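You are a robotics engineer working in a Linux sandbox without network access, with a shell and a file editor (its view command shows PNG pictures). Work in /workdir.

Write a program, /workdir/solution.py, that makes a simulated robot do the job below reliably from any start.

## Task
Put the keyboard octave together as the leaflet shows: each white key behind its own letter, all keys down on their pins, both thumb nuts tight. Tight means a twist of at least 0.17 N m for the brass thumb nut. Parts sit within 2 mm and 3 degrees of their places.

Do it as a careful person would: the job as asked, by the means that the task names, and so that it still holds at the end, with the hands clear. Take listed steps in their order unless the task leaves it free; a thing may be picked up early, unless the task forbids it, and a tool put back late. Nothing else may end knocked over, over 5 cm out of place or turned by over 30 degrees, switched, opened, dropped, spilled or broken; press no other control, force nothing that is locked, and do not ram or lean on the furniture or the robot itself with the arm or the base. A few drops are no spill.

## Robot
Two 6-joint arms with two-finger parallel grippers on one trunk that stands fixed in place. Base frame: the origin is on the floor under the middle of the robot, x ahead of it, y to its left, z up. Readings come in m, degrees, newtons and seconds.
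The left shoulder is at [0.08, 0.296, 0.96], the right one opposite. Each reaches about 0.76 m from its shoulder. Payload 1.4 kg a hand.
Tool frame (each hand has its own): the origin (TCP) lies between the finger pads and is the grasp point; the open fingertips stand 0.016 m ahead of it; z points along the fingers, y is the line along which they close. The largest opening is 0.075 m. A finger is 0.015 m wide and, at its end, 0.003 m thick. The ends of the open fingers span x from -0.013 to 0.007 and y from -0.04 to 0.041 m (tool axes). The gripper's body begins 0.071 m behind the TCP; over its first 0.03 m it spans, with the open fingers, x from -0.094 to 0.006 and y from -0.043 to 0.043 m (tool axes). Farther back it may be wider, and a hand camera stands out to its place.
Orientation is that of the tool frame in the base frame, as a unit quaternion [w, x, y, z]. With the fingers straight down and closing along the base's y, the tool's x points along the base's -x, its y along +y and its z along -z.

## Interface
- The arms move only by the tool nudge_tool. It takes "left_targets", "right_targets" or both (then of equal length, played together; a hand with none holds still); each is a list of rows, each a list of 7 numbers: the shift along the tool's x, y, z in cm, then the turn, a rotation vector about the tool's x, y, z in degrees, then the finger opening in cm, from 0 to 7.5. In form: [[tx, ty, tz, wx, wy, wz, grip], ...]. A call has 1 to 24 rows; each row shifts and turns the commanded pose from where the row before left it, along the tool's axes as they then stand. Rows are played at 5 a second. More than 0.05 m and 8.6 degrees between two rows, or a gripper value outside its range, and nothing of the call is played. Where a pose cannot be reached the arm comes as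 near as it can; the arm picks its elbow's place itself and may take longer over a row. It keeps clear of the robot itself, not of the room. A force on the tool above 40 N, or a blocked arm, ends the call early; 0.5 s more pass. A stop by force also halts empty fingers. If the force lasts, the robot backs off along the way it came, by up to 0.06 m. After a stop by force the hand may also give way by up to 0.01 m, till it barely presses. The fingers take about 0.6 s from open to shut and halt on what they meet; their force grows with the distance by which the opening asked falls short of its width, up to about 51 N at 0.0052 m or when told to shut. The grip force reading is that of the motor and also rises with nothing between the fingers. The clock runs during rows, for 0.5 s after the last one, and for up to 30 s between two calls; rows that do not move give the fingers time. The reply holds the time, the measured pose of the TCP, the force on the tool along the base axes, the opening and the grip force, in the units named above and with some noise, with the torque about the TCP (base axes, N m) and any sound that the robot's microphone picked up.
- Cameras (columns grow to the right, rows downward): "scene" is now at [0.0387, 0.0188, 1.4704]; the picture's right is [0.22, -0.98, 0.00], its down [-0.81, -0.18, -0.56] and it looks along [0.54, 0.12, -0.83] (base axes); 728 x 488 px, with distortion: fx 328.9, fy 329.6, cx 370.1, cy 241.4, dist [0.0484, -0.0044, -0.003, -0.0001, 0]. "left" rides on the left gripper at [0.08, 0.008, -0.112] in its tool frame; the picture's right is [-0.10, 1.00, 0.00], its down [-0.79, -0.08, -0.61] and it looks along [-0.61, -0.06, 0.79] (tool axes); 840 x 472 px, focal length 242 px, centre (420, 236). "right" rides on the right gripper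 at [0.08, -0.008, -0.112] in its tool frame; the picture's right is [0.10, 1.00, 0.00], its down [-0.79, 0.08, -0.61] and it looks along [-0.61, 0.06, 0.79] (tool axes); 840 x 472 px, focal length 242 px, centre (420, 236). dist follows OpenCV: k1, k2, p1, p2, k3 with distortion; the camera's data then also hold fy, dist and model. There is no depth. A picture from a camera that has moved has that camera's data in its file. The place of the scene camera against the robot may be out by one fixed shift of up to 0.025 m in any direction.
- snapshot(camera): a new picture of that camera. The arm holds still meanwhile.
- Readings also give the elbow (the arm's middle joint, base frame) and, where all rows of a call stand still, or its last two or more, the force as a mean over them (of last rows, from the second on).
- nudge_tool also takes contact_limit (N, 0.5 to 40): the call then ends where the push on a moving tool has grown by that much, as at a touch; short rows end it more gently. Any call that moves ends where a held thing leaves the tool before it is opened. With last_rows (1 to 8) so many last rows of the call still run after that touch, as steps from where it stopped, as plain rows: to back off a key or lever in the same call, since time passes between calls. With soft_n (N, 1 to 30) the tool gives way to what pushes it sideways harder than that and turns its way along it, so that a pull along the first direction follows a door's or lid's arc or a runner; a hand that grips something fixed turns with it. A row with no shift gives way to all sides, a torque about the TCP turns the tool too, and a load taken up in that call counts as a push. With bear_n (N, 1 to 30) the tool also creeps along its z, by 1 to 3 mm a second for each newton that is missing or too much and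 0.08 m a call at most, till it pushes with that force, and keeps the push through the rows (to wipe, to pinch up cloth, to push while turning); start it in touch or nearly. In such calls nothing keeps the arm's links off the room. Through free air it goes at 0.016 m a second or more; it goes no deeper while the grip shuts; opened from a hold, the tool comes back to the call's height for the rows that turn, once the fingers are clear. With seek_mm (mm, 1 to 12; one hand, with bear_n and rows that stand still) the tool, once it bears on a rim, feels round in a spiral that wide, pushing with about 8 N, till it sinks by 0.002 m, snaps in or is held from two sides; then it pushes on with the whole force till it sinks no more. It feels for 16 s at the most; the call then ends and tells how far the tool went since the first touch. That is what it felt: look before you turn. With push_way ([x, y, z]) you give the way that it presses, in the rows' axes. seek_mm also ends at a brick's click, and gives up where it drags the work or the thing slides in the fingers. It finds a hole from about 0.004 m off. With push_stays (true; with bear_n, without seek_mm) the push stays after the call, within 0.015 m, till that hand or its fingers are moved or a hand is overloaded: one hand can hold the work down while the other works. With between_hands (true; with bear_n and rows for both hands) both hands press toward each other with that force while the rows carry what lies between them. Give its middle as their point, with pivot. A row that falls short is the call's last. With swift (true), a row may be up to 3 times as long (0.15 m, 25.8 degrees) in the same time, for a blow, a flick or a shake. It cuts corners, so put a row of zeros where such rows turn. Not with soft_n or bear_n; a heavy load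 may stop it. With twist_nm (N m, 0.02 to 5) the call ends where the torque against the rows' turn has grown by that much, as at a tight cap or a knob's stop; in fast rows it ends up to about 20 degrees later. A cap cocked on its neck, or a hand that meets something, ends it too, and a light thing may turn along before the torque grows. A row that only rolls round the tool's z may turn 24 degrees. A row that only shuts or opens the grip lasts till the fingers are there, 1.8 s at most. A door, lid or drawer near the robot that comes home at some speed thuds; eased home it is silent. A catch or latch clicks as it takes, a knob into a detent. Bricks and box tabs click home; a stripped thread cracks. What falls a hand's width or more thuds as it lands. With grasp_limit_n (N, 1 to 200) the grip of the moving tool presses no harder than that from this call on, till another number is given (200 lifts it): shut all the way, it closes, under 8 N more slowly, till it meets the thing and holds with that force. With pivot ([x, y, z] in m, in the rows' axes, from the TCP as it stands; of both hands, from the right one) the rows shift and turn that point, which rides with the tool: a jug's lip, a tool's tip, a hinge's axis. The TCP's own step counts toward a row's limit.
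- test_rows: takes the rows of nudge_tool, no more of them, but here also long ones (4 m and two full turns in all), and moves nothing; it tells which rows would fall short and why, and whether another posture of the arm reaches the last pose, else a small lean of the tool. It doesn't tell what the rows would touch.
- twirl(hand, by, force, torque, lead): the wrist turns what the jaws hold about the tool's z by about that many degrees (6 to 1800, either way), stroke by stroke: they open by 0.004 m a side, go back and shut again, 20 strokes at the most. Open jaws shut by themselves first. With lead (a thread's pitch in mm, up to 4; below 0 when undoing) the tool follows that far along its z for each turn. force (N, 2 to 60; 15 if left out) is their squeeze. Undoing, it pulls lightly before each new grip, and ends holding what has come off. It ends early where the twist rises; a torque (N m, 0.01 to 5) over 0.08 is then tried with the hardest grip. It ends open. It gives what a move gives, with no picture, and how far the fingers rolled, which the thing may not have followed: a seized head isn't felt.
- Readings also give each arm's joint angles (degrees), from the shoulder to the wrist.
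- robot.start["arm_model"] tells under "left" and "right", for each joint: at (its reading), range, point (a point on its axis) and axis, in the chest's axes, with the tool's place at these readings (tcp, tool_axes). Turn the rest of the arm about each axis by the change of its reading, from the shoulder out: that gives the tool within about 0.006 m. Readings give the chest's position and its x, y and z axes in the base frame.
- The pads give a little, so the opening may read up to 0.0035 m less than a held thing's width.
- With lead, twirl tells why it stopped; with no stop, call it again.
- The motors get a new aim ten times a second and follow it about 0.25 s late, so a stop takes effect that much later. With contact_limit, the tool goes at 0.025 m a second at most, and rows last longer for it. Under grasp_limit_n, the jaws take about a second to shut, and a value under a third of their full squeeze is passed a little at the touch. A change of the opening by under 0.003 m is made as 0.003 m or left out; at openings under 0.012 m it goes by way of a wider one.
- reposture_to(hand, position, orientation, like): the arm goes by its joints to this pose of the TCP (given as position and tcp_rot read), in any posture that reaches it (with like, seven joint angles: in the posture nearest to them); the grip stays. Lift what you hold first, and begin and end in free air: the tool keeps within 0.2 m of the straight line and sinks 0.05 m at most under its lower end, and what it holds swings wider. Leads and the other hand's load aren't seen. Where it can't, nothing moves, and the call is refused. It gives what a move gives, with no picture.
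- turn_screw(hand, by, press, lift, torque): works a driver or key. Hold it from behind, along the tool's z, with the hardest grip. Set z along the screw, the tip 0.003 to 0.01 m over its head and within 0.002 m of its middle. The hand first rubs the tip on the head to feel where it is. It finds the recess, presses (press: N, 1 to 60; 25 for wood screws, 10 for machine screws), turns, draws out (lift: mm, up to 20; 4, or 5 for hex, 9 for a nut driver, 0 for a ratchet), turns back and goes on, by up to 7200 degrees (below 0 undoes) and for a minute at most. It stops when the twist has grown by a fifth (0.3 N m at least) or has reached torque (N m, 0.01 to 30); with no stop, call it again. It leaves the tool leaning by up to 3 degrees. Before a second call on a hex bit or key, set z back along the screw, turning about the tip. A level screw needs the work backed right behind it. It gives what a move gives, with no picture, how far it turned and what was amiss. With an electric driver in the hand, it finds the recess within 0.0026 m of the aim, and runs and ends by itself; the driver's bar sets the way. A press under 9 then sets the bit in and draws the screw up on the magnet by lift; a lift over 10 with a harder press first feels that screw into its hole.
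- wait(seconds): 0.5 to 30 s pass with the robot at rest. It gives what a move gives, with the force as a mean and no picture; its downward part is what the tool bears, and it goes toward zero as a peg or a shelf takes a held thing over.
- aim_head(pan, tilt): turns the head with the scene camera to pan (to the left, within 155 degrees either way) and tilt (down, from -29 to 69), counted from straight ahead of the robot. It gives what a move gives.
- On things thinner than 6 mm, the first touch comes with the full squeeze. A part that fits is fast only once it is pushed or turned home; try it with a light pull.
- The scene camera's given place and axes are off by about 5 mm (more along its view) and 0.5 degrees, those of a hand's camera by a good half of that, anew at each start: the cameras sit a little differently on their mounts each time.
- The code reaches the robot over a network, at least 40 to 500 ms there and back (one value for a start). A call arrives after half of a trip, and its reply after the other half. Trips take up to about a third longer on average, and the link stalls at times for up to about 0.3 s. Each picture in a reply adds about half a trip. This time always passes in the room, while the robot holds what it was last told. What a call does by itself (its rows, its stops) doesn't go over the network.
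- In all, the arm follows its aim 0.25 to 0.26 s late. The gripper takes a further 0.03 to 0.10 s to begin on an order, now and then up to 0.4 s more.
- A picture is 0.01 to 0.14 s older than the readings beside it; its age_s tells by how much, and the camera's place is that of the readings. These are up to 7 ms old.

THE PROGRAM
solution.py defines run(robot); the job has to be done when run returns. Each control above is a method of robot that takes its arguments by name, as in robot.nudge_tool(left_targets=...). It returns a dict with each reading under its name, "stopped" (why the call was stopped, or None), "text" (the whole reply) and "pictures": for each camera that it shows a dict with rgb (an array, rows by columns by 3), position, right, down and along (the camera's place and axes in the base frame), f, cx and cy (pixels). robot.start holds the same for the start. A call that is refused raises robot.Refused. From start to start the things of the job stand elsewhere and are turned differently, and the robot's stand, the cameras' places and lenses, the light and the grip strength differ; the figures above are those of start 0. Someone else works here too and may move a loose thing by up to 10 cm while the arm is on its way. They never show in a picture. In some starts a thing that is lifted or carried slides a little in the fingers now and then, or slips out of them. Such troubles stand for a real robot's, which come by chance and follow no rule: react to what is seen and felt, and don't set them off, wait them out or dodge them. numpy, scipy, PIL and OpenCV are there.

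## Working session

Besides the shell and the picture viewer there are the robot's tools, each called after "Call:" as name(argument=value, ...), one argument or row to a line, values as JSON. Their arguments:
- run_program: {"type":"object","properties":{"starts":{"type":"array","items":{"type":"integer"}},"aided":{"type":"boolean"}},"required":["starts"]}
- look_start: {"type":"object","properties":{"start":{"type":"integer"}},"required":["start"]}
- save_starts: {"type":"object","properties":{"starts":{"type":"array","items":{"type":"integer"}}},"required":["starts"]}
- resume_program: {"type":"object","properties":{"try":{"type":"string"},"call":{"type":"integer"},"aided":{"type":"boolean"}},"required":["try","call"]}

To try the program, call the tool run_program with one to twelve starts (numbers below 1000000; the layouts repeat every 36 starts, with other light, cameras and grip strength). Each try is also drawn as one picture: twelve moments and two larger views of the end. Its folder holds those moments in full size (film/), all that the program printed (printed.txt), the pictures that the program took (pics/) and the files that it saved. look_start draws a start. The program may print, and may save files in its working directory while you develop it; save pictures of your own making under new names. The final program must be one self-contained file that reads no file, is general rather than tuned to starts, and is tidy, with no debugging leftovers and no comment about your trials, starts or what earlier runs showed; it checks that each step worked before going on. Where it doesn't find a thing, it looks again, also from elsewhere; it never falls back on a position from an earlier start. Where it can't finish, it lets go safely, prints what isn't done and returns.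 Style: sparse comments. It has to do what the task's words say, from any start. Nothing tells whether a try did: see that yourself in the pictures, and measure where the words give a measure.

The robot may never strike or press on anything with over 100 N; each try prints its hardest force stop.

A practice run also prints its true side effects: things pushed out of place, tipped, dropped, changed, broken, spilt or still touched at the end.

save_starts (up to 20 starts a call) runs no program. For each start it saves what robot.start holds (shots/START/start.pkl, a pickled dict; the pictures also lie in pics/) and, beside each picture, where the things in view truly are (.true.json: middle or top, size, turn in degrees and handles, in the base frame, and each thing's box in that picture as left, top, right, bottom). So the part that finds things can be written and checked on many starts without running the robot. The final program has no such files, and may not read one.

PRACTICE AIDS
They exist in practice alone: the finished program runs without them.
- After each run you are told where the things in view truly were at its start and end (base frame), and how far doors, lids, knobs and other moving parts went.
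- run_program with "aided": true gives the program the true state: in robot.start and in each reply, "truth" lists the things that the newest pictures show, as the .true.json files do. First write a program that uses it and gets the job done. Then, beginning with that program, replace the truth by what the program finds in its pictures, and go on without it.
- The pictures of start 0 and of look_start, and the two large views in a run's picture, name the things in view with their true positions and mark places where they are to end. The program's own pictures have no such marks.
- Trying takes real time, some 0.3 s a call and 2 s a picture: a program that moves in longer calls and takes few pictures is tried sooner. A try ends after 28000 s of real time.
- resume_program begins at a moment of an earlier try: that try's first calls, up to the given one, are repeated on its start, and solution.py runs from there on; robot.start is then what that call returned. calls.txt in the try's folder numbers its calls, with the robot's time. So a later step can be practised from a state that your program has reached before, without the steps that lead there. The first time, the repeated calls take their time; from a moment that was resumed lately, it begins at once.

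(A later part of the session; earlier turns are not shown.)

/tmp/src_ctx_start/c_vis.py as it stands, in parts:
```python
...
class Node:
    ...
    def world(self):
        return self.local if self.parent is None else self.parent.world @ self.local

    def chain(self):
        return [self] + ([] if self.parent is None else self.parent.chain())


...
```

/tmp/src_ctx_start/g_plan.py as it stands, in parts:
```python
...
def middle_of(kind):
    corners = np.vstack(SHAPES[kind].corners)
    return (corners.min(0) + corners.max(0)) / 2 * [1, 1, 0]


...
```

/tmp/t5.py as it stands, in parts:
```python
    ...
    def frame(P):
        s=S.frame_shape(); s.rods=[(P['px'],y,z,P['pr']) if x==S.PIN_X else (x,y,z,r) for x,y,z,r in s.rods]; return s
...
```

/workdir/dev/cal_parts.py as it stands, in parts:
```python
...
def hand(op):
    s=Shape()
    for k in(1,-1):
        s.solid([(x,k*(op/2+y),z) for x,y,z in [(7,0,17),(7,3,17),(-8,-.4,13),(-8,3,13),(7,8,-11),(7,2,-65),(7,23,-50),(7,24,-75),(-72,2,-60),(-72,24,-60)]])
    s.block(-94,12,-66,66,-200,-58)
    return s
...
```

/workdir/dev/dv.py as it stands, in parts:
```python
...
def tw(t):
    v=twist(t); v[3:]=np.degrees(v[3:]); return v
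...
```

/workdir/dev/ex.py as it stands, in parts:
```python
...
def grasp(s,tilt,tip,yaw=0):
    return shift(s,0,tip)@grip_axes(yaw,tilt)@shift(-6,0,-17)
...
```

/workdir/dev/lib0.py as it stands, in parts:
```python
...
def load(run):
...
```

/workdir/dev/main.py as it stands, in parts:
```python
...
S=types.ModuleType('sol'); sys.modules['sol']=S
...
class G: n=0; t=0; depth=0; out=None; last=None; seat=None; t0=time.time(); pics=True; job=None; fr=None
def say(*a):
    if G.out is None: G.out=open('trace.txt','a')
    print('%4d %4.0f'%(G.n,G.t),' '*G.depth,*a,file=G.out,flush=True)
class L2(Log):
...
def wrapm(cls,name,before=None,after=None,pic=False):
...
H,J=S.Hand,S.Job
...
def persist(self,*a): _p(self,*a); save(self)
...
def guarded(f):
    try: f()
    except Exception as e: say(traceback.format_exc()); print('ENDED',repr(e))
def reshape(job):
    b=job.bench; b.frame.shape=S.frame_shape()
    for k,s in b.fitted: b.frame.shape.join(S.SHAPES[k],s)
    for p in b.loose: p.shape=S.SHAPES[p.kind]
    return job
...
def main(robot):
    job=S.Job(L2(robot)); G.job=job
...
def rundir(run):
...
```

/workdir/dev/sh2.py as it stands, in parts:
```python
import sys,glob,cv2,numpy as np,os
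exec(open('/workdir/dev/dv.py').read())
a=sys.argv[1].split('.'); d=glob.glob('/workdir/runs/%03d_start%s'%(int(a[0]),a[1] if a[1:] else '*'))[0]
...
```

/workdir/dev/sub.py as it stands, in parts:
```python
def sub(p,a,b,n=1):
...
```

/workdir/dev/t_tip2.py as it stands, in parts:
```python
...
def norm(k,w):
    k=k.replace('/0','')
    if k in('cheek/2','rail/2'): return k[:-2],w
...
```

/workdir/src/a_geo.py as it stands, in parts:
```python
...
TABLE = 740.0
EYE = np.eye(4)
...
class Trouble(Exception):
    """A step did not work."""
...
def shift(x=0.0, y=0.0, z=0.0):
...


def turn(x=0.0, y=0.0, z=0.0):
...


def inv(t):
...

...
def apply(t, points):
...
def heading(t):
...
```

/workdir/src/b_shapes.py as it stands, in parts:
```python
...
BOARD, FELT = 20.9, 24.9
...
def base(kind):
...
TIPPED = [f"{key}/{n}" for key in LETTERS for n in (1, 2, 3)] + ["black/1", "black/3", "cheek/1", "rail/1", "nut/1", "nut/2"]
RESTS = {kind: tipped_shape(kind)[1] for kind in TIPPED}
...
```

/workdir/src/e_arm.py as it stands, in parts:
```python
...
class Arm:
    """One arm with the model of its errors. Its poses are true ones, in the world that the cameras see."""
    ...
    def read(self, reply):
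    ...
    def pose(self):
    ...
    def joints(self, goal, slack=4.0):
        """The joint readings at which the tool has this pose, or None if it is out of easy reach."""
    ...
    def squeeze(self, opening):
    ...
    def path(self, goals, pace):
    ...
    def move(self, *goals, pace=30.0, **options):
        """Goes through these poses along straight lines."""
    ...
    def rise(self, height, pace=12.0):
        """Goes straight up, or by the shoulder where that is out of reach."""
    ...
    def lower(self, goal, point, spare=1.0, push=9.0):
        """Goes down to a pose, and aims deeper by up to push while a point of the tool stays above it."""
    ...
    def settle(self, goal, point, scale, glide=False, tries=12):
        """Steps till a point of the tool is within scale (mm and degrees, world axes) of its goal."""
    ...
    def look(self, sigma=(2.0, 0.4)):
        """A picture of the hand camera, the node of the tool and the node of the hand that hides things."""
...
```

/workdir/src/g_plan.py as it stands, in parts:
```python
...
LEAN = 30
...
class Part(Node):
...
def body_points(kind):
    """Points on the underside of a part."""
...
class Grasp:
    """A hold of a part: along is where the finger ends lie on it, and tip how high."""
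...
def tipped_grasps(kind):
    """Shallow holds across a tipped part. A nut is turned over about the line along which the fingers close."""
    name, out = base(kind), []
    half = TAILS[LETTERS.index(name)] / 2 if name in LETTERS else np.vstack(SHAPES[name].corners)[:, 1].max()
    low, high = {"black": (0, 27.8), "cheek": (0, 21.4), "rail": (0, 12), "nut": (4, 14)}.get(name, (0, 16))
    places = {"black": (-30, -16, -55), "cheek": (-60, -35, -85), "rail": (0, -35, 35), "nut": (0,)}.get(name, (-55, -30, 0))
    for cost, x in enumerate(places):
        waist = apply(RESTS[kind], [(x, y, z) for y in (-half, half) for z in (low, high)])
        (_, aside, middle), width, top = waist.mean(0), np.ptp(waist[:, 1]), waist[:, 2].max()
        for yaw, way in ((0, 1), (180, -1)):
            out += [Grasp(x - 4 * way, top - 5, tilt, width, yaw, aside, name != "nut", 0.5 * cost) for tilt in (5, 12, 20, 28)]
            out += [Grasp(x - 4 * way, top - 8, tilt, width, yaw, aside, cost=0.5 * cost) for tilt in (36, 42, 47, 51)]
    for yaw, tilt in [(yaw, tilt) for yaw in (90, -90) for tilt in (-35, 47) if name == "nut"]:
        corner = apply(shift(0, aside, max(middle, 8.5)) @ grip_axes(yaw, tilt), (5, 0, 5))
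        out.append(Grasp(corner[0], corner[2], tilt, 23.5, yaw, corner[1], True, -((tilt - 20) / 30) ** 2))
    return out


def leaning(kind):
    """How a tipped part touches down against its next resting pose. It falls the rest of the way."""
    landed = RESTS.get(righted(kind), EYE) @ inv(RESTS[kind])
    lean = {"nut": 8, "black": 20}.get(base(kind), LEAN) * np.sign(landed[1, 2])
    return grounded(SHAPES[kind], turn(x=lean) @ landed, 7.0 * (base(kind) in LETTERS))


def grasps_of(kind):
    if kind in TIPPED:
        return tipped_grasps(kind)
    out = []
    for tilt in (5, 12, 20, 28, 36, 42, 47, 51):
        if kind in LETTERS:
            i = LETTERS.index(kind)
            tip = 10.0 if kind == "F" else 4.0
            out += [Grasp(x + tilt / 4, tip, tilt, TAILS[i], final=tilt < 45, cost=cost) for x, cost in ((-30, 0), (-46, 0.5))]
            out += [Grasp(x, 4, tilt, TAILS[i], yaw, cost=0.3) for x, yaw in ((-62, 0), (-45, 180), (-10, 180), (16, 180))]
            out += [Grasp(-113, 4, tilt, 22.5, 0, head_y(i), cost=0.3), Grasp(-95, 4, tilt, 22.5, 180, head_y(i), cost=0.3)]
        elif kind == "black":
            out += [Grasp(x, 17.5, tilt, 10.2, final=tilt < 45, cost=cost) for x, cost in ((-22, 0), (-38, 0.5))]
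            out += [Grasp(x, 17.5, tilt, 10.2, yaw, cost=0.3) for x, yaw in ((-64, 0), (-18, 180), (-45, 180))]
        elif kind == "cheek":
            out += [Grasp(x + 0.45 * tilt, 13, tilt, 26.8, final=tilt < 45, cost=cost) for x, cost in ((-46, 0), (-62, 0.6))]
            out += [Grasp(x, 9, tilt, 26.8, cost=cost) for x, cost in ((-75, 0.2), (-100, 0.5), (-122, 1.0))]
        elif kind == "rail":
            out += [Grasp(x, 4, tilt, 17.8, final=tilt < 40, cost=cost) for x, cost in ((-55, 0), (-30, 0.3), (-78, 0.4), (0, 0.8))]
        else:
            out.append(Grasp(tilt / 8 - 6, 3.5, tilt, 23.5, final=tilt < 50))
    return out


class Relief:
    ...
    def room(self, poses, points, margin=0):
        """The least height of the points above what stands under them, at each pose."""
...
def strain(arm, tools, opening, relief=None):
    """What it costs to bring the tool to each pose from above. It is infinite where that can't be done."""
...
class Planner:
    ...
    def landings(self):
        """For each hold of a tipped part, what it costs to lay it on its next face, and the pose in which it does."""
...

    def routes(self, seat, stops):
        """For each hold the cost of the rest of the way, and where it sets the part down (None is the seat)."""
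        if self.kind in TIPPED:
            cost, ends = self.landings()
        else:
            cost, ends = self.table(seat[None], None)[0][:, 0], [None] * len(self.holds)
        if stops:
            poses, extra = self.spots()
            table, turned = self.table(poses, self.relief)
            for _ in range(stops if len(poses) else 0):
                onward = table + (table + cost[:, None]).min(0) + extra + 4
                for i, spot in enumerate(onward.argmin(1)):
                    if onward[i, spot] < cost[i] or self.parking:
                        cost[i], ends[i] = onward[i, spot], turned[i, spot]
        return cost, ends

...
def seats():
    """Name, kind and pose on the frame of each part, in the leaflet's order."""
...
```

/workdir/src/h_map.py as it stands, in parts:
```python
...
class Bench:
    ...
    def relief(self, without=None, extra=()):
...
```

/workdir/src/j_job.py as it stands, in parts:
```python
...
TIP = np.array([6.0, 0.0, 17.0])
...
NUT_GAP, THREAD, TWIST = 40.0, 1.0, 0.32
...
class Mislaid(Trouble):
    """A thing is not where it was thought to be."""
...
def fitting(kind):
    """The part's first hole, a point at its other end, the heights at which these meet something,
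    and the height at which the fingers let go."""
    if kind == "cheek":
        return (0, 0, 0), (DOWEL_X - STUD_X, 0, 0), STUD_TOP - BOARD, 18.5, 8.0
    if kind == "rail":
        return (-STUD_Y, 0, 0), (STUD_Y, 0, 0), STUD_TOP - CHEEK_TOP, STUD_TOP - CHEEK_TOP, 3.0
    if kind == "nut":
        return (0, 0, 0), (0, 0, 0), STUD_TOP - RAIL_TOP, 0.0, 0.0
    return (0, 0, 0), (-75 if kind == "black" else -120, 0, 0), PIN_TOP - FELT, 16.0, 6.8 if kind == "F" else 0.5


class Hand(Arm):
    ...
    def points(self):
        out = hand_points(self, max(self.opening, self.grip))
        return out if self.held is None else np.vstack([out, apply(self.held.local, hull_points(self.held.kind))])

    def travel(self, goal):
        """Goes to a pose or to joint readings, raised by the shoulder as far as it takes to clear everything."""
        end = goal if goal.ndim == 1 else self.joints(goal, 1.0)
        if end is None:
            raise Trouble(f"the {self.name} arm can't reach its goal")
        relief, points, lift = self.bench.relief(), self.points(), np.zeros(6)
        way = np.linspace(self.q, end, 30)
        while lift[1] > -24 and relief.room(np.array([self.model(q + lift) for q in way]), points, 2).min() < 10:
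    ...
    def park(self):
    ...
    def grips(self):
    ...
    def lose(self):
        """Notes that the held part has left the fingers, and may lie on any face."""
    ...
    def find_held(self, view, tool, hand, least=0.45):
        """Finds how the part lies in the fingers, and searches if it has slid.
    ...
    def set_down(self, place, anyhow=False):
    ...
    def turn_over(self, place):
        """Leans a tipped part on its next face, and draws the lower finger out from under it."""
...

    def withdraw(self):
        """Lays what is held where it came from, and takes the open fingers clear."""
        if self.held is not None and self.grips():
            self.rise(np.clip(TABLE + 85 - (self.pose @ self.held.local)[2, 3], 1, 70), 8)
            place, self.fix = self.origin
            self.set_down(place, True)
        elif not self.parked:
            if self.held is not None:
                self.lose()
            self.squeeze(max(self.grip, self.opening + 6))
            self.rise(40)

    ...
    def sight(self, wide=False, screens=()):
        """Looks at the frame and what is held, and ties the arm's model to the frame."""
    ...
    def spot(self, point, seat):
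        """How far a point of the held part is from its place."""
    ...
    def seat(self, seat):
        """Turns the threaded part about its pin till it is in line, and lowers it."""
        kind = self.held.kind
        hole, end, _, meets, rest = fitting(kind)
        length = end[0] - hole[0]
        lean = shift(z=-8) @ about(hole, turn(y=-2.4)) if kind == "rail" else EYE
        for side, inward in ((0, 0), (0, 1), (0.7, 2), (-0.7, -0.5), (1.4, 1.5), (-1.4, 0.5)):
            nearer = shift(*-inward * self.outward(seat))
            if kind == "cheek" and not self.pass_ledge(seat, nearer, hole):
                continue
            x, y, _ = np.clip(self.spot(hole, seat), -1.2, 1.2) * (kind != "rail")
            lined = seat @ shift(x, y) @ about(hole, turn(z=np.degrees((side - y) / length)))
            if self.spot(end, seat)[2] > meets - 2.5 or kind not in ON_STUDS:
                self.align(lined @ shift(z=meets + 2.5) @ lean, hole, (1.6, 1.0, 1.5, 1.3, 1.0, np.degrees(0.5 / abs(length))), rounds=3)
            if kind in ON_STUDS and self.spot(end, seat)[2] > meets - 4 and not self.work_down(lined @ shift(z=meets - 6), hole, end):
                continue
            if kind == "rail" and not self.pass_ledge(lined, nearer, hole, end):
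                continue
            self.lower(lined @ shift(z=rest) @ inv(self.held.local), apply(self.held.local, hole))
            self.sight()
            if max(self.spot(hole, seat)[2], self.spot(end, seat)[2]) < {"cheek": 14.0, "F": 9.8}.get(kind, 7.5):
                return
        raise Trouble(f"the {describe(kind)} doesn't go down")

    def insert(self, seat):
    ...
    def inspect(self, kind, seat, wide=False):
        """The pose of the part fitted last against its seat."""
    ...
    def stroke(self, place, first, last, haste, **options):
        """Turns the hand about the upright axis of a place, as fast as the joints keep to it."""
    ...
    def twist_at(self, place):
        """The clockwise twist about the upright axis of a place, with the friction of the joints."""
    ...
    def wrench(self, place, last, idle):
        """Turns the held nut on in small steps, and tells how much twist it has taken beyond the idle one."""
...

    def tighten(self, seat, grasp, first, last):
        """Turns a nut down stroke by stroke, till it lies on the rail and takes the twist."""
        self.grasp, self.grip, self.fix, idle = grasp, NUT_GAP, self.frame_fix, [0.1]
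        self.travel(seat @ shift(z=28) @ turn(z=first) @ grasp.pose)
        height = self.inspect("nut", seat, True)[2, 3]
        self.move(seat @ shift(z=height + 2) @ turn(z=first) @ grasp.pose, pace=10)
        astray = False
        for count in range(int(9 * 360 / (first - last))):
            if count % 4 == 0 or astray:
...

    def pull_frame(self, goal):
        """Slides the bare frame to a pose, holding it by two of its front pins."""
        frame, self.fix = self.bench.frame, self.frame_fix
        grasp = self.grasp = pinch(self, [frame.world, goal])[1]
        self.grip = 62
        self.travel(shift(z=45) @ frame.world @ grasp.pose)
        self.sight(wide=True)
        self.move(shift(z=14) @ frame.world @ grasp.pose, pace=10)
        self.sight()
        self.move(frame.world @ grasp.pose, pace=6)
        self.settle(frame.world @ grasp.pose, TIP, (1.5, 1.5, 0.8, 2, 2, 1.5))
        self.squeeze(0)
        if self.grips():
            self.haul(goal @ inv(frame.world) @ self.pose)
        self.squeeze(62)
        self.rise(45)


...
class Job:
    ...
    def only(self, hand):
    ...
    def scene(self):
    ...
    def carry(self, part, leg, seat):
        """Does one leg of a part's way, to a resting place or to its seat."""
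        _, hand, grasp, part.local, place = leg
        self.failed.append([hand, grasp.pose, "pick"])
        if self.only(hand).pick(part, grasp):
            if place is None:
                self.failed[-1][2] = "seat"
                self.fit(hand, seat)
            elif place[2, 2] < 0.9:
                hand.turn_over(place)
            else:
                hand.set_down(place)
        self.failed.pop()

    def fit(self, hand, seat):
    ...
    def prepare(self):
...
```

```bash
cd /workdir && cat dev/sub.py && cat > /tmp/e1.py <<'EOF'
import sys; sys.path.insert(0,'/workdir/dev')
from sub import sub, rep
J='/workdir/src/j_job.py'; P='/workdir/src/g_plan.py'
sub(J,"STUD_TOP - BOARD, 18.5, 8.0","STUD_TOP - BOARD, 18.5, 11.5")
sub(J,"""            self.lower(lined @ shift(z=rest) @ inv(self.held.local), apply(self.held.local, hole))
            self.sight()
            if max(self.spot(hole, seat)[2], self.spot(end, seat)[2]) < {"cheek": 14.0, "F": 9.8}.get(kind, 7.5):""",
"""            if self.spot(hole, seat)[2] > rest + 2:
                self.lower(lined @ shift(z=rest) @ inv(self.held.local), apply(self.held.local, hole), push=3 if kind == "cheek" else 9)
                self.sight()
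            if max(self.spot(hole, seat)[2], self.spot(end, seat)[2]) < {"cheek": 14.8, "F": 9.8}.get(kind, 7.5):""")
sub(P,"Grasp(x + 0.45 * tilt, 13, tilt, 26.8","Grasp(x + 0.45 * tilt, 14, tilt, 26.8")
s=open(J).read(); a=s.index("    def tighten(self"); b=s.index("    def pull_frame(self")
s=s[:a]+'''    def spin(self, place, first, last, haste, idle):
        """One stroke with the held nut. It is False if the twist has cut it short."""
        try:
            self.stroke(place, first, last, haste, twist_nm=0.25)
        except Stopped:
            return False
        idle.append(self.twist_at(place))
        return True

    def tighten(self, seat, grasp, first, last):
        """Turns a nut down stroke by stroke, till it lies on the rail and has taken the twist in two grips running."""
        self.grasp, self.grip, self.fix, idle = grasp, NUT_GAP, self.frame_fix, [0.1]
        self.travel(seat @ shift(z=28) @ turn(z=first) @ grasp.pose)
        height = self.inspect("nut", seat, True)[2, 3]
        self.move(seat @ shift(z=height + 2) @ turn(z=first) @ grasp.pose, pace=10)
        astray, firm = False, 0
        for count in range(int(10 * 360 / (first - last))):
            if count % 4 == 0 or astray or firm:
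                height = self.inspect("nut", seat)[2, 3]
            place = seat @ shift(z=max(height - 0.5, 1.5))
            self.settle(place @ turn(z=first) @ grasp.pose, TIP, (1.8, 1.8, 1.5, 2, 2, 6), tries=3 + 3 * firm)
            self.squeeze(0)
            if not self.grips():
                raise Mislaid("the thumb nut is not between the fingers")
            if firm or not self.spin(place, first, last, 1.0 if height > 1.2 else 0.75, idle):
                firm = firm + 1 if self.wrench(place, last, np.median(idle)) > 0.75 * TWIST else 0
            reached = inv(place) @ self.pose @ inv(grasp.pose)
            self.squeeze(NUT_GAP)
            if firm > 1 and height < 0.2 + 0.4 * firm:
                return self.rise(36)
            if firm > 4:
                raise Trouble("the thumb nut jams before it is down")
            astray = np.linalg.norm(reached[:2, 3]) > 2.5
            height = max(height - (first - heading(reached)) / 360 * THREAD, 0)
            self.stroke(place @ shift(z=1.5), heading(reached), first, 1.4)
        raise Trouble("the thumb nut doesn't get tight")

'''+s[b:]
open(J,'w').write(s)
EOF
python /tmp/e1.py; sed -n 1,174p src/a_geo.py | grep -n "def \|class \|^import\|^from" ; cat src/f_see.py | sed -n 1,60p
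```

```text
def sub(p,a,b,n=1):
    p='/workdir/src/'+p; s=open(p).read(); assert a in s,(p,a); open(p,'w').write(s.replace(a,b,n))
def rep(p,a,b,new):
    p='/workdir/src/'+p; s=open(p).read(); i=s.index(a); j=s.index(b,i+1) if b else len(s); open(p,'w').write(s[:i]+new+s[j:])
2:from contextlib import suppress
4:import cv2
5:import numpy as np
6:from scipy.optimize import linear_sum_assignment
7:from scipy.spatial import ConvexHull, cKDTree
8:from scipy.spatial.transform import Rotation
15:class Trouble(Exception):
21:def rot(vector):
25:def rotvec(matrix):
29:def pose(place=(0, 0, 0), axes=None):
37:def shift(x=0.0, y=0.0, z=0.0):
41:def turn(x=0.0, y=0.0, z=0.0):
45:def inv(t):
49:def about(point, t):
53:def apply(t, points):
57:def twist(t):
61:def untwist(v):
65:def unit(v):
69:def heading(t):
73:def wrap(angle):
77:def angle_of(t):
81:def spread(mm, degrees):
85:class Shape:
88:    def __init__(self, step=2.5):
93:    def add_edge(self, points, tangents):
99:    def drop(self, unwanted):
102:    def line(self, a, b):
107:    def loop(self, corners):
111:    def ring(self, x, y, z, radius, count=16):
116:    def solid(self, corners):
122:    def block(self, x0, x1, y0, y1, z0, z1):
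125:    def outline(self, corners, z0, z1, foot=True):
132:    def box(self, x0, x1, y0, y1, z0, z1, foot=True):
136:    def rod(self, x, y, z0, z1, radius, sides=0):
143:    def join(self, other, place):
150:    def edges(self, eye):
164:    def hides(self, eye, points, margin):


# ---------------------------------------------------------------- finding things with the hand cameras

def plane(x0, x1, y0, y1, z, step):
    x, y = np.meshgrid(np.arange(x0, x1 + 0.01, step), np.arange(y0, y1 + 0.01, step))
    return np.c_[x.ravel(), y.ravel(), np.full(x.size, z)]


def feltness(tints):
    return np.clip((tints[..., 1] - tints[..., 2] - 0.25) / 0.3, 0, 1)


FELT_SPOTS = np.vstack([plane(x, x, -75, 75, FELT, 15) for x in (-52, -41, -2, 6, 55, 65, 76)])
BARE_SPOTS = np.vstack([plane(x, x, -90, 90, BOARD, 15) for x in (-64, -28, -16, 20, 40, 90)]
                       + [plane(-50, 80, y, y, BOARD, 10) for y in (-90, 90)])


def find_hand(view, tool, frame, screens, sigma):
    """Places the tool's node by the bare frame, from a guess that may be out by several sigma (mm, degrees)."""
    random, centre = np.random.default_rng(0), pose(tool.world[:3, 3])
    felt = feltness(view.tints(apply(frame.world, plane(-200, 100, -350, 350, 0, 15)), screens))
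    spots = [apply(frame.world, s) for s in (FELT_SPOTS, BARE_SPOTS)]
    spots = [s[view.shows(s, screens)] for s in spots]
    edges, scale = Edges(view, [frame], screens), np.repeat(sigma, 3) * [1, 1, 0.6, 1, 1, 1]
    steps = random.normal(size=(6000, 6))
    for blur, jump in ((6, 0.5), (4, 0.4), (3, 0.3), (2, 0.2), (1.5, 0.12), (1.2, 0.08), (1.0, 0)):
        moves, soft = moves_about(centre, steps * scale), cv2.GaussianBlur(felt, (0, 0), blur)
        inside, outside = (soft[view.landing(s, moves)[::-1]].mean(1) for s in spots)
        value = inside - outside - 0.004 * (steps ** 2).sum(1)
        if blur < 3:
            value += merits(slope_maps(view, blur), edges, moves)
        if jump:
            best = steps[np.argsort(-value)[:100]]
            steps = np.repeat(best, 20, 0) + random.multivariate_normal(
                np.zeros(6), 0.3 * np.cov(best.T) + np.eye(6) * (jump / 3) ** 2, 2000)
    found = []
    for i in peaks(steps, value, 0.3, 4):
        tool.local = inv(moves[i]) @ tool.prior
        fit([(view, [frame], screens)], (5, 3, 2, 1.5))
        found.append((frame.score, tool.local))
    frame.score, tool.local = max(found, key=lambda item: item[0])


def find(view, body, others, screens, spans, tries=3):
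    """Searches round the body's pose, as far as spans says along its axes, and fits it there."""
    start, world, screens = body.local, body.world, list(others) + list(screens)
    edges, random = Edges(view, [body], screens), np.random.default_rng(0)
    body.score = body.seen = 0.0
    if len(edges.uv) < 12:
        return
    centre = world @ shift(*np.vstack(body.shape.corners).mean(0) * [1, 1, 0])
    (reach, pitch), maps = np.array(spans, float).T, slope_maps(view, 1.2)

    def rate(steps):
        value = [merits(maps, edges, moves_about(centre, part)) for part in np.array_split(steps, len(steps) // 2000 + 1)]
        return np.concatenate(value) - 0.01 * ((steps / np.maximum(reach, 1e-6)) ** 2).sum(1)

    steps = grid(*spans)
    value = rate(steps)Traceback (most recent call last):
  File "/tmp/e1.py", line 4, in <module>
    sub(J,"STUD_TOP - BOARD, 18.5, 8.0","STUD_TOP - BOARD, 18.5, 11.5")
    ~~~^^^^^^^^^^^^^^^^^^^^^^^^^^^^^^^^^^^^^^^^^^^^^^^^^^^^^^^^^^^^^^^^
  File "/workdir/dev/sub.py", line 2, in sub
    p='/workdir/src/'+p; s=open(p).read(); assert a in s,(p,a); open(p,'w').write(s.replace(a,b,n))
                           ~~~~^^^
FileNotFoundError: [Errno 2] No such file or directory: '/workdir/src//workdir/src/j_job.py'
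```

```bash
cd /workdir && sed -i "s#J='/workdir/src/j_job.py'; P='/workdir/src/g_plan.py'#J='j_job.py'; P='g_plan.py'#; s#open(J)#open('/workdir/src/'+J)#; s#open(J,'w')#open('/workdir/src/'+J,'w')#" /tmp/e1.py && python /tmp/e1.py && cat > /tmp/e2.py <<'EOF'
import sys; sys.path.insert(0,'/workdir/dev')
from sub import sub, rep
J='j_job.py'; P='g_plan.py'
sub(P,'''    places = {"black": (-30, -16, -55), "cheek"''','''    places = {"black": (-60, -30), "cheek"''')
sub(P,'''            out += [Grasp(x - 4 * way, top - 5, tilt, width, yaw, aside, name != "nut", 0.5 * cost) for tilt in (5, 12, 20, 28)]
''','''            depth, final = (7.5, not cost) if name == "black" else (5, name != "nut")
            out += [Grasp(x - 4 * way, top - depth, tilt, width, yaw, aside, final, 0.5 * cost) for tilt in (5, 12, 20, 28)]
''')
sub(P,'''    lean = {"nut": 8, "black": 20}.get(base(kind), LEAN) * np.sign(landed[1, 2])''','''    lean = (8 if base(kind) == "nut" else LEAN) * np.sign(landed[1, 2])''')
sub(P,'''            out += [Grasp(x, 17.5, tilt, 10.2, yaw, cost=0.3) for x, yaw in ((-64, 0), (-18, 180), (-45, 180))]
''','''            out += [Grasp(x, 17.5, tilt, 10.2, yaw, cost=0.3) for x, yaw in ((-64, 0), (-18, 180), (-45, 180))]
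            out += [Grasp(x, 22.5, tilt, 10.2, yaw, cost=1.5) for x, yaw in ((-40, 0), (-62, 0), (-30, 180))]
''')
sub(P,'''    return out


class Relief:''','''    return out


def taking_grasps():
    """Holds of a black key by its tail, clear of the other hand at its front."""
    return [Grasp(x, 5, tilt, 12.5, yaw) for x, yaw in ((-3, 0), (9, 180)) for tilt in (5, 12, 20, 28)]


class Relief:''')
sub(P,'''    def routes(self, seat, stops):
        """For each hold the cost of the rest of the way, and where it sets the part down (None is the seat)."""
        if self.kind in TIPPED:
            cost, ends = self.landings()
''','''    def meetings(self):
        """The same for a black key, which is too narrow to be leant upright and goes from hand to hand in the air."""
        arms = {arm for arm, _ in self.holds}
        upright = np.array([shift(x, y, TABLE + 125) @ turn(z=yaw) @ turn(x=lean) @ shift(*-middle_of("black"))
                            for x in range(380, 561, 45) for y in range(-200, 201, 50) for yaw in range(0, 360, 15) for lean in (-15, 0)])
        taking = {arm: np.min([strain(arm, upright @ g.pose, 0) + g.cost for g in taking_grasps()], 0) for arm in arms}
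        poses, extra = upright @ inv(RESTS[self.kind]), self.relief.room(upright, body_points("black"), 2) < 120
        costs = np.full((len(self.holds), len(poses)), np.inf)
        for cost, (arm, grasp) in zip(costs, self.holds):
            if grasp.final:
                tools, (taker,) = poses @ grasp.pose, arms - {arm}
                facing = tools[:, 1, 2] * np.sign(taker.chain.points[0, 1]) > 0.6
                giving = strain(arm, tools[facing], grasp.width, self.relief) + strain(arm, tools[facing] @ shift(z=-90), 0)
                cost[facing] = grasp.cost + giving + (taking[taker] + extra)[facing]
        return costs.min(1), list(poses[costs.argmin(1)])

    def routes(self, seat, stops):
        """For each hold the cost of the rest of the way, and where it sets the part down (None is the seat)."""
        if self.kind in TIPPED:
            cost, ends = self.meetings() if base(self.kind) == "black" else self.landings()
''')
sub(P,"for lean in (-15, 0)])","for lean in (-15, 0, 15)])")
sub(J,'''    def withdraw(self):''','''    def hand_over(self, taker, place, grasp, rest):
        """Holds a tipped key upright in the air, till the other hand has it by its sides and can lay it to rest."""
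        kind, self.fix = self.held.kind, EYE
        self.travel(place @ inv(self.held.local))
        self.settle(place @ inv(self.held.local), TIP, (5, 5, 5, 2, 2, 2), tries=4)
        self.find_held(*self.look(), least=0.0)
        goal = self.pose @ self.held.local @ RESTS[kind] @ grasp.pose
        taker.grip, taker.grasp, taker.origin = 36, grasp, (rest, EYE)
        try:
            taker.travel(shift(z=50) @ goal)
            taker.move(goal, pace=8)
            taker.settle(goal, TIP, (2, 1.5, 1.5, 2, 2, 2), tries=5)
            taker.squeeze(0)
            if not taker.grips():
                raise Mislaid("the black key doesn't pass from hand to hand")
        except Trouble:
            taker.withdraw()
            taker.park()
            raise
        self.held, taker.held = None, Part(base(kind), inv(grasp.pose))
        taker.held.merit = 1.0
        self.squeeze(self.grasp.width + 20)
        self.move(self.pose @ shift(z=-85), pace=10)
        self.park()
        taker.find_held(*taker.look(), least=0.0)
        taker.set_down(rest)

    def withdraw(self):''')
sub(J,'''            elif place[2, 2] < 0.9:
                hand.turn_over(place)
            else:
                hand.set_down(place)
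        self.failed.pop()
''','''            elif place[2, 2] > 0.9:
                hand.set_down(place)
            elif base(part.kind) == "black":
                self.pass_on(hand, place, seat)
            else:
                hand.turn_over(place)
        self.failed.pop()

    def pass_on(self, giver, place, seat):
        taker = next(hand for hand in self.hands if hand is not giver)
        planner = self.planner("black", self.bench.relief(), self.bench.ground, True)
        planner.holds += [(taker, grasp) for grasp in taking_grasps()]
        upright, (costs, rests) = place @ RESTS[giver.held.kind], planner.routes(seat, 2)
        options = [(cost + strain(taker, (upright @ grasp.pose)[None], 0)[0], grasp, rest)
                   for cost, grasp, rest in zip(costs[::-1], taking_grasps()[::-1], rests[::-1])]
        cost, grasp, rest = min(options, key=lambda option: option[0])
        if not np.isfinite(cost):
            raise Trouble("there is no room to lay the black key down")
        giver.hand_over(taker, place, grasp, rest)
''')
EOF
python /tmp/e2.py && grep -n "self.carry(" src/j_job.py && cat > dev/t_meet.py <<'EOF'
exec(open('/workdir/dev/main.py').read())
G.out=open('/dev/null','w')
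for run in sys.argv[1:]:
    rng=np.random.default_rng(0)
    cks=sorted(glob.glob(rundir(run)+'/ck*.pkl')); job=[j for j in (pickle.load(open(c,'rb'))[0] for c in cks[:13]) if len(j.bench.todo)==10][-1]; reshape(job); b=job.bench; b.fallen=set()
    p0=[p for p in b.loose if p.kind=='black'][0]; seat=b.frame.world@b.todo[0][2]
    for k in ('black/1','black/3'):
      for y in (-230,230):
        p=S.Part(k,S.shift(450,b.frame.world[1,3]+y,S.TABLE)@S.turn(z=rng.uniform(-40,40))@S.shift(*-S.middle_of(k))); t0=time.time()
        if y<0: p=S.Part(k,S.shift(*p0.middle)@S.turn(z=S.heading(p0.world))@S.shift(*-S.middle_of(k)))
        pl=job.planner(k,b.relief(p0),b.ground); leg=pl.carry(p.world,seat)
        if not leg: print(run,k,y,'NONE'); continue
        c,arm,g,_,place=leg; o=''
        if place[2,2]<.9:
            up=place@S.RESTS[k]; o='air %s q %s'%(tw(up@S.shift(*S.middle_of('black'))).round(),arm.joints(place@g.pose).round())
            arm.held=p; f=H.hand_over; H.hand_over=lambda s,t,place,gr,rest:print('   taker',t.name,'tilt',gr.tilt,S.apply(gr.pose,S.TIP),t.joints(up@gr.pose).round(),'rest',tw(rest).round())
            job.pass_on(arm,place,seat); H.hand_over=f; arm.held=None
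        print(run,k,y,'%.1f'%c,arm.name,g.tilt,S.apply(g.pose,S.TIP).round(),o or 'down %s'%tw(place).round(),'%.1fs'%(time.time()-t0),flush=True)
EOF
python dev/t_meet.py 31.12 31.16 31.19
```

```text
678:            return self.carry(*min(legs, key=lambda item: item[1][0]), seat)
731:                    return self.carry(part, leg, None)
31.12 black/1 -230 NONE
   taker right tilt 28 [-3.  0.  5.] [ 10.  14. 114.  21.  90.  24.] rest [378. 133. 740.   0.   0.  30.]
31.12 black/1 230 1.9 left 20 [-64. -14.   5.] air [ 425. -200.  865.   15.   -2.  -15.] q [ 42.  51.  96. -42.  49.  74.] 3.6s
31.12 black/3 -230 NONE
   taker right tilt 28 [9. 0. 5.] [  2.  20. 104.  45.  62. -41.] rest [324.  -1. 740.  -0.  -0. -90.]
31.12 black/3 230 2.2 left 20 [-64.  14.   5.] air [ 425. -200.  865.   -7.   18. -134.] q [ 51.  46. 109. -53.  76. -87.] 3.9s
   taker right tilt 20 [-3.  0.  5.] [21. 26. 96. 34. 90. 41.] rest [ 426. -267.  740.    0.    0.   30.]
31.16 black/1 -230 1.3 left 28 [-64. -14.   5.] air [ 425. -100.  865.   15.   -2.  -15.] q [ 30.  44. 114. -48.  46.  71.] 2.9s
   taker right tilt 20 [-3.  0.  5.] [19. 38. 76. 42. 83. 25.] rest [ 426. -267.  740.    0.    0.   30.]
31.16 black/1 230 0.9 left 20 [-64. -14.   5.] air [ 470. -100.  865.   15.    0.    0.] q [ 30.  47. 107. -44.  52.  75.] 3.0s
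   taker right tilt 20 [9. 0. 5.] [ 13.  18. 106.  47.  67. -25.] rest [ 427. -264.  740.    0.    0.  180.]
31.16 black/3 -230 1.6 left 28 [-64.  14.   5.] air [ 380. -150.  865.   -7.   18. -134.] q [ 44.  41. 122. -56.  61. -89.] 3.3s
   taker right tilt 20 [9. 0. 5.] [ 13.  18. 106.  47.  67. -25.] rest [ 427. -264.  740.    0.    0.  180.]
31.16 black/3 230 1.2 left 20 [-64.  14.   5.] air [ 380. -150.  865.   -7.   18. -134.] q [ 48.  40. 123. -57.  73. -88.] 4.4s
   taker left tilt 28 [9. 0. 5.] [ -3.  21. 103.  48.  59. -39.] rest [ 428.  113.  740.   -0.   -0. -165.]
31.19 black/1 -230 1.4 right 20 [-64. -14.   5.] air [425. 200. 865.   7.  18. 134.] q [ 52.  48. 104. -50.  76. -87.] 3.7s
   taker right tilt 28 [-3.  0.  5.] [42. 41. 73. 32. 90. 31.] rest [ 442. -427.  740.    0.    0.   30.]
31.19 black/1 230 1.5 left 12 [-64. -14.   5.] air [425.  50. 865.  15.   2.  15.] q [ 10.  31. 141. -58.  39.  71.] 4.2s
   taker left tilt 20 [-3.  0.  5.] [  3.  20. 104.  34.  82.  24.] rest [426. 187. 740.   0.   0. -30.]
31.19 black/3 -230 1.0 right 20 [-64.  14.   5.] air [425. 200. 865. -15.  -2.  15.] q [ 43.  54.  91. -39.  49.  73.] 4.3s
   taker right tilt 28 [9. 0. 5.] [  5.  17. 107.  39.  61. -32.] rest [331.  -0. 740.   0.   0. -75.]
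31.19 black/3 230 2.2 left 20 [-64.  14.   5.] air [ 425. -200.  865.   -7.   18. -134.] q [ 46.  45. 112. -51.  70. -87.] 4.0s
```

```bash
cd /workdir && python - <<'EOF'
import sys; sys.path.insert(0,'/workdir/dev')
from sub import sub
sub('j_job.py',"return self.carry(part, leg, None)","return self.carry(part, leg, goal.world @ seat)")
EOF
cat dev/lib0.py | head -40; cat > /tmp/p.py <<'EOF'
exec(open('/workdir/dev/main.py').read())
from lib0 import load
for d in sorted(glob.glob('/workdir/runs/0[123]*_start*')):
    if not os.path.exists(d+'/trace.txt') or 'left the tool' not in open(d+'/trace.txt').read(): continue
    try: L=load(d)
    except Exception as e: print(d,e); continue
    T=open(d+'/trace.txt').read().splitlines()
    for i,(name,kw,r) in enumerate(L):
        if r.get('stopped') and 'left the tool' in r['stopped']:
            h='left' if 'left_targets' in kw else 'right'
            j=i
            while L[j][2][h+'_opening']<0.0 or L[j][1].get(h+'_targets',[[0]*7])[-1][6]==0: j-=1
            print(d[14:],i,h,r['stopped'][8:20],'of',len(kw[h+'_targets']),'grip at',np.array(L[j+1][2][h+'_position'])*1000,'t',L[j+1][2]['t'],'before',np.array(L[i-1][2][h+'_position'])*1000,L[i-1][2]['t'],'now',np.array(r[h+'_position'])*1000,r['t'],'calls since',i-j)
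    for l in T:
        if 'survey=' in l: fr=l.split('frame')[1][:26]
        if 'STOPPED' in l and 'left the tool' in l: print('    frame',fr)
EOF
python /tmp/p.py
```

```text
import numpy as np, time, pickle, os
from scipy.spatial.transform import Rotation as Rot
def q2R(q): return Rot.from_quat([q[1],q[2],q[3],q[0]]).as_matrix()
def R2q(R):
    q=Rot.from_matrix(R).as_quat(); return [q[3],q[0],q[1],q[2]]
def rv(v): return Rot.from_rotvec(v).as_matrix()
def logR(R): return Rot.from_matrix(R).as_rotvec()
def Rz(a): return rv([0,0,np.radians(a)])
def Ry(a): return rv([0,np.radians(a),0])
def Rx(a): return rv([np.radians(a),0,0])
DOWN=np.diag([-1.,1,-1])
def ori(yaw,tilt): return Rz(yaw)@Ry(-tilt)@DOWN
J=[0,1,3,4,5,6]
class Kin:
    def __init__(s,m,chest):
        s.at=np.array(m['at'])[J]; s.rng=np.array(m['range'])[J]
        s.pt=np.array(m['point'])[J]+chest; s.ax=np.array(m['axis'],float)[J]; s.ax/=np.linalg.norm(s.ax,axis=1)[:,None]
        s.tcp=np.array(m['tcp'])+chest
        u,_,vt=np.linalg.svd(np.array(m['tool_axes']).T); s.R=u@vt
    def fk(s,q,jac=False):
        R=np.eye(3);t=np.zeros(3);A=[];P=[]
        for i in range(6):
            A.append(R@s.ax[i]);P.append(R@s.pt[i]+t)
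            r=rv(s.ax[i]*np.radians(q[i]-s.at[i])); t=t+R@(s.pt[i]-r@s.pt[i]); R=R@r
        p=R@s.tcp+t
        if jac:
            A=np.array(A);P=np.array(P)
            return p,R@s.R,np.vstack([np.cross(A,p-P).T,A.T])
        return p,R@s.R
    def ik(s,p,R,q0=None):
        q=np.array(s.at if q0 is None else q0,float)
        for i in range(60):
            pp,RR,Jm=s.fk(q,True)
            e=np.r_[p-pp,0.2*logR(R@RR.T)]; Jm[3:]*=0.2
            if np.linalg.norm(e)<1e-5: break
            d=np.linalg.solve(Jm.T@Jm+1e-5*np.eye(6),Jm.T@e); d*=min(1,0.4/np.abs(d).max())
            q=np.clip(q+np.degrees(d),s.rng[:,0],s.rng[:,1])
        return q,np.linalg.norm(e)
class Arm:
    def __init__(s,robot,h):Traceback (most recent call last):
  File "/tmp/p.py", line 8, in <module>
    for i,(name,kw,r) in enumerate(L):
          ^^^^^^^^^^^
ValueError: too many values to unpack (expected 3)
```

```bash
cd /workdir && for s in 25 29 27; do echo $s; cat runs/033_start$s/printed.txt | cut -c1-100 | head -3;  ls runs/033_start$s/pics | grep scene.png | tr '\n' ' '; echo; done; grep -L -E "^The keyboard" runs/033*/printed.txt; grep -h -v "^The keyboard" runs/033_start{22,23,24,26,28,31,33}/printed.txt
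```

```text
25
Looking again: the right arm stopped (stopped in row 5 (right hand): the held thing left the tool; t
Looking again: the right arm stopped (stopped in row 6 (right hand): the held thing left the tool; t
The keyboard octave is together, and both thumb nuts are tight.
000_scene.png 006_scene.png 027_scene.png 046_scene.png 485_scene.png 697_scene.png 859_scene.png 968_scene.png 
29
Looking again: the left arm stopped (stopped in row 5 (left hand): the held thing left the tool; the
The keyboard octave is together, and both thumb nuts are tight.
000_scene.png 006_scene.png 027_scene.png 046_scene.png 1003_scene.png 108_scene.png 123_scene.png 891_scene.png 
27
Looking again: the left arm stopped (stopped in row 7 (left hand): the held thing left the tool; the
Looking again: the left arm stopped (stopped in row 5 (left hand): the held thing left the tool; the
Looking again: the frame is not where it was.
000_scene.png 007_scene.png 028_scene.png 047_scene.png 111_scene.png 212_scene.png 262_scene.png 422_scene.png 583_scene.png 593_scene.png 604_scene.png 615_scene.png 624_scene.png 635_scene.png 646_scene.png 657_scene.png 697_scene.png 702_scene.png 728_scene.png 752_scene.png 761_scene.png 770_scene.png 779_scene.png 788_scene.png 797_scene.png 803_scene.png 809_scene.png 818_scene.png 825_scene.png 871_scene.png 925_scene.png 996_scene.png 
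runs/033_start27/printed.txt
runs/033_start32/printed.txt
Looking again: the right camera doesn't make out the frame.
```

```bash
cd /workdir && sed -i 's/for i,(name,kw,r) in enumerate(L):/for i,(name,kw,r,*_) in enumerate(L):/' /tmp/p.py && python /tmp/p.py; cat > /tmp/m.py <<'EOF'
import cv2,numpy as np
ims=[]
for s,n in ((25,485),(25,697),(29,123),(27,212),(27,262),(29,108)):
    im=cv2.imread('/workdir/runs/033_start%d/pics/%03d_scene.png'%(s,n))[110:400,170:600]; im=cv2.resize(im,None,fx=1.2,fy=1.2,interpolation=cv2.INTER_CUBIC); cv2.putText(im,'%d/%d'%(s,n),(4,14),0,.5,(255,0,255),1); ims.append(im)
cv2.imwrite('/tmp/a.png',np.vstack([np.hstack(ims[:3]),np.hstack(ims[3:])]))
EOF
python /tmp/m.py
```

```text
025_start0 176 left in row 7 (le of 15 grip at [534.3 210.4 818.9] t 1505.2 before [539.1 218.6 819.9] 1509.0 now [543.6 205.5 821.6] 1511.7 calls since 3
    frame  [460.11 131.9   -1.43] 0.
028_start4 210 left in row 5 (le of 7 grip at [524.7 283.3 758.9] t 393.2 before [524.7 283.3 758.9] 393.2 now [523.4 283.5 786. ] 395.3 calls since 2
    frame  [427.89 133.22  -0.16] 0.
030_start2 903 left in row 6 (le of 18 grip at [542.1  60.1 827.6] t 1877.6 before [542.1  60.1 827.6] 1877.6 now [543.8  60.2 828.8] 1880.4 calls since 2
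    frame  [461.77 -23.54   0.18] 0.
030_start4 258 left in row 6 (le of 7 grip at [354.2 391.4 758.1] t 458.0 before [354.2 391.4 758.1] 458.0 now [357.8 392.4 791.4] 460.3 calls since 2
    frame  [427.89 133.22  -0.16] 0.Traceback (most recent call last):
  File "/tmp/p.py", line 12, in <module>
    while L[j][2][h+'_opening']<0.0 or L[j][1].get(h+'_targets',[[0]*7])[-1][6]==0: j-=1
          ~~~~~~~^^^^^^^^^^^^^^
KeyError: 'left_opening'
```

View /tmp/a.png

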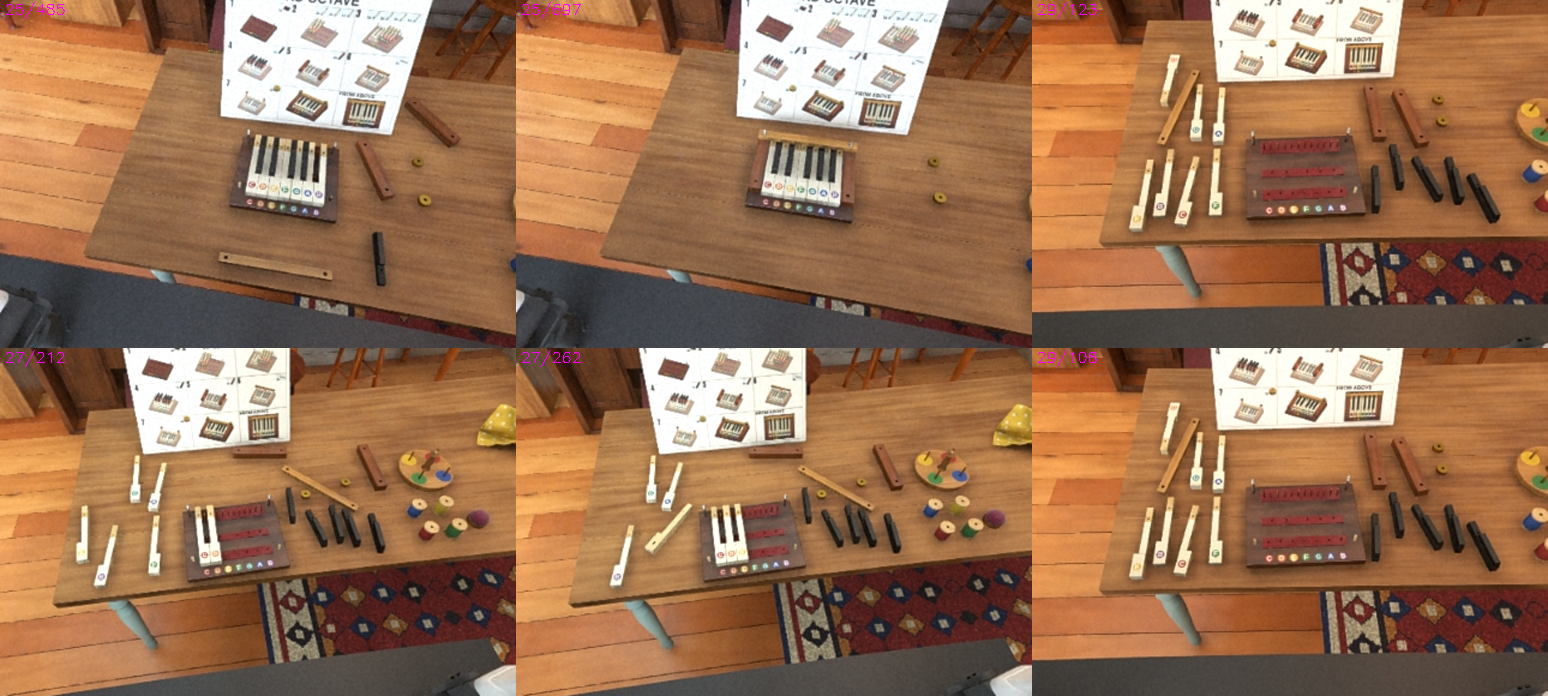

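```bash
cd /workdir && cat >> dev/main.py <<'EOF'
wrapm(H,'hand_over',lambda h,t,place,g,rest:'%s %s tilt %d %s'%(h.name,tw(place@S.RESTS[h.held.kind]),g.tilt,S.apply(g.pose,S.TIP)),lambda h,r,*a:'ok')
wrapm(H,'touch_down',lambda h,p,push:'%s %s'%(h.held.kind,tw(p)),lambda h,r,p,push:'%s in hand %s %.2f'%(tw(S.inv(p)@r),tw(h.grasp.pose@h.held.local),h.held.score))
EOF
cat > dev/exp34.py <<'EOF'
exec(open('/workdir/dev/main.py').read())
START=int(os.getcwd().split('start')[-1]) if 'start' in os.getcwd() else 0
def tip(job,hand,rng):
    place,fix=hand.origin; hand.fix=fix
    for sign in rng.permutation([1,-1]):
        goal=S.shift(z=14)@place@S.turn(x=42*sign)@S.inv(hand.held.local)
        if hand.joints(goal,5) is not None: break
    hand.move(S.shift(z=12)@goal,goal,pace=12); hand.squeeze(34); hand.lose(); hand.rise(50)
    say('TIPPED ON PURPOSE',sign); raise S.Mislaid('tipped on purpose')
def shots(job):
    sq=S.Arm.squeeze; ho=H.hand_over
    def hand_over(self,taker,*a):
        def squeeze(s,o):
            if s is taker and o==0 and s.held is None:
                say('BEFORE SQUEEZE',taker.q,self.q); taker.look(); self.look(); job.scene(); sq(s,o); say('SQUEEZED',s.opening,s.force,self.force); taker.look()
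            else: sq(s,o)
        S.Arm.squeeze=squeeze
        try: ho(self,taker,*a)
        finally: S.Arm.squeeze=sq
    H.hand_over=hand_over
def exp(robot):
    full=S.seats(); job=S.Job(L2(robot)); G.job=job; job.prepare(); rng=np.random.default_rng(START); shots(job)
    S.seats=lambda: full[7:12]+full[:7]+full[12:]; job.bench.count(0); n=[0]
    def fit(self,hand,seat):
        n[0]+=1
        if n[0]>3: hand.withdraw(); job.only(None); job.scene(); raise SystemError('enough')
        tip(job,hand,rng)
    J.fit=fit; G.limit=G.n+330
    job.persist(job.advance)
def main(robot): guarded(lambda: exp(robot))
EOF
cat > solution.py <<'EOF'
exec(open('/workdir/dev/exp34.py').read())
def run(robot): main(robot)
EOF
```

```text
(no output)
```

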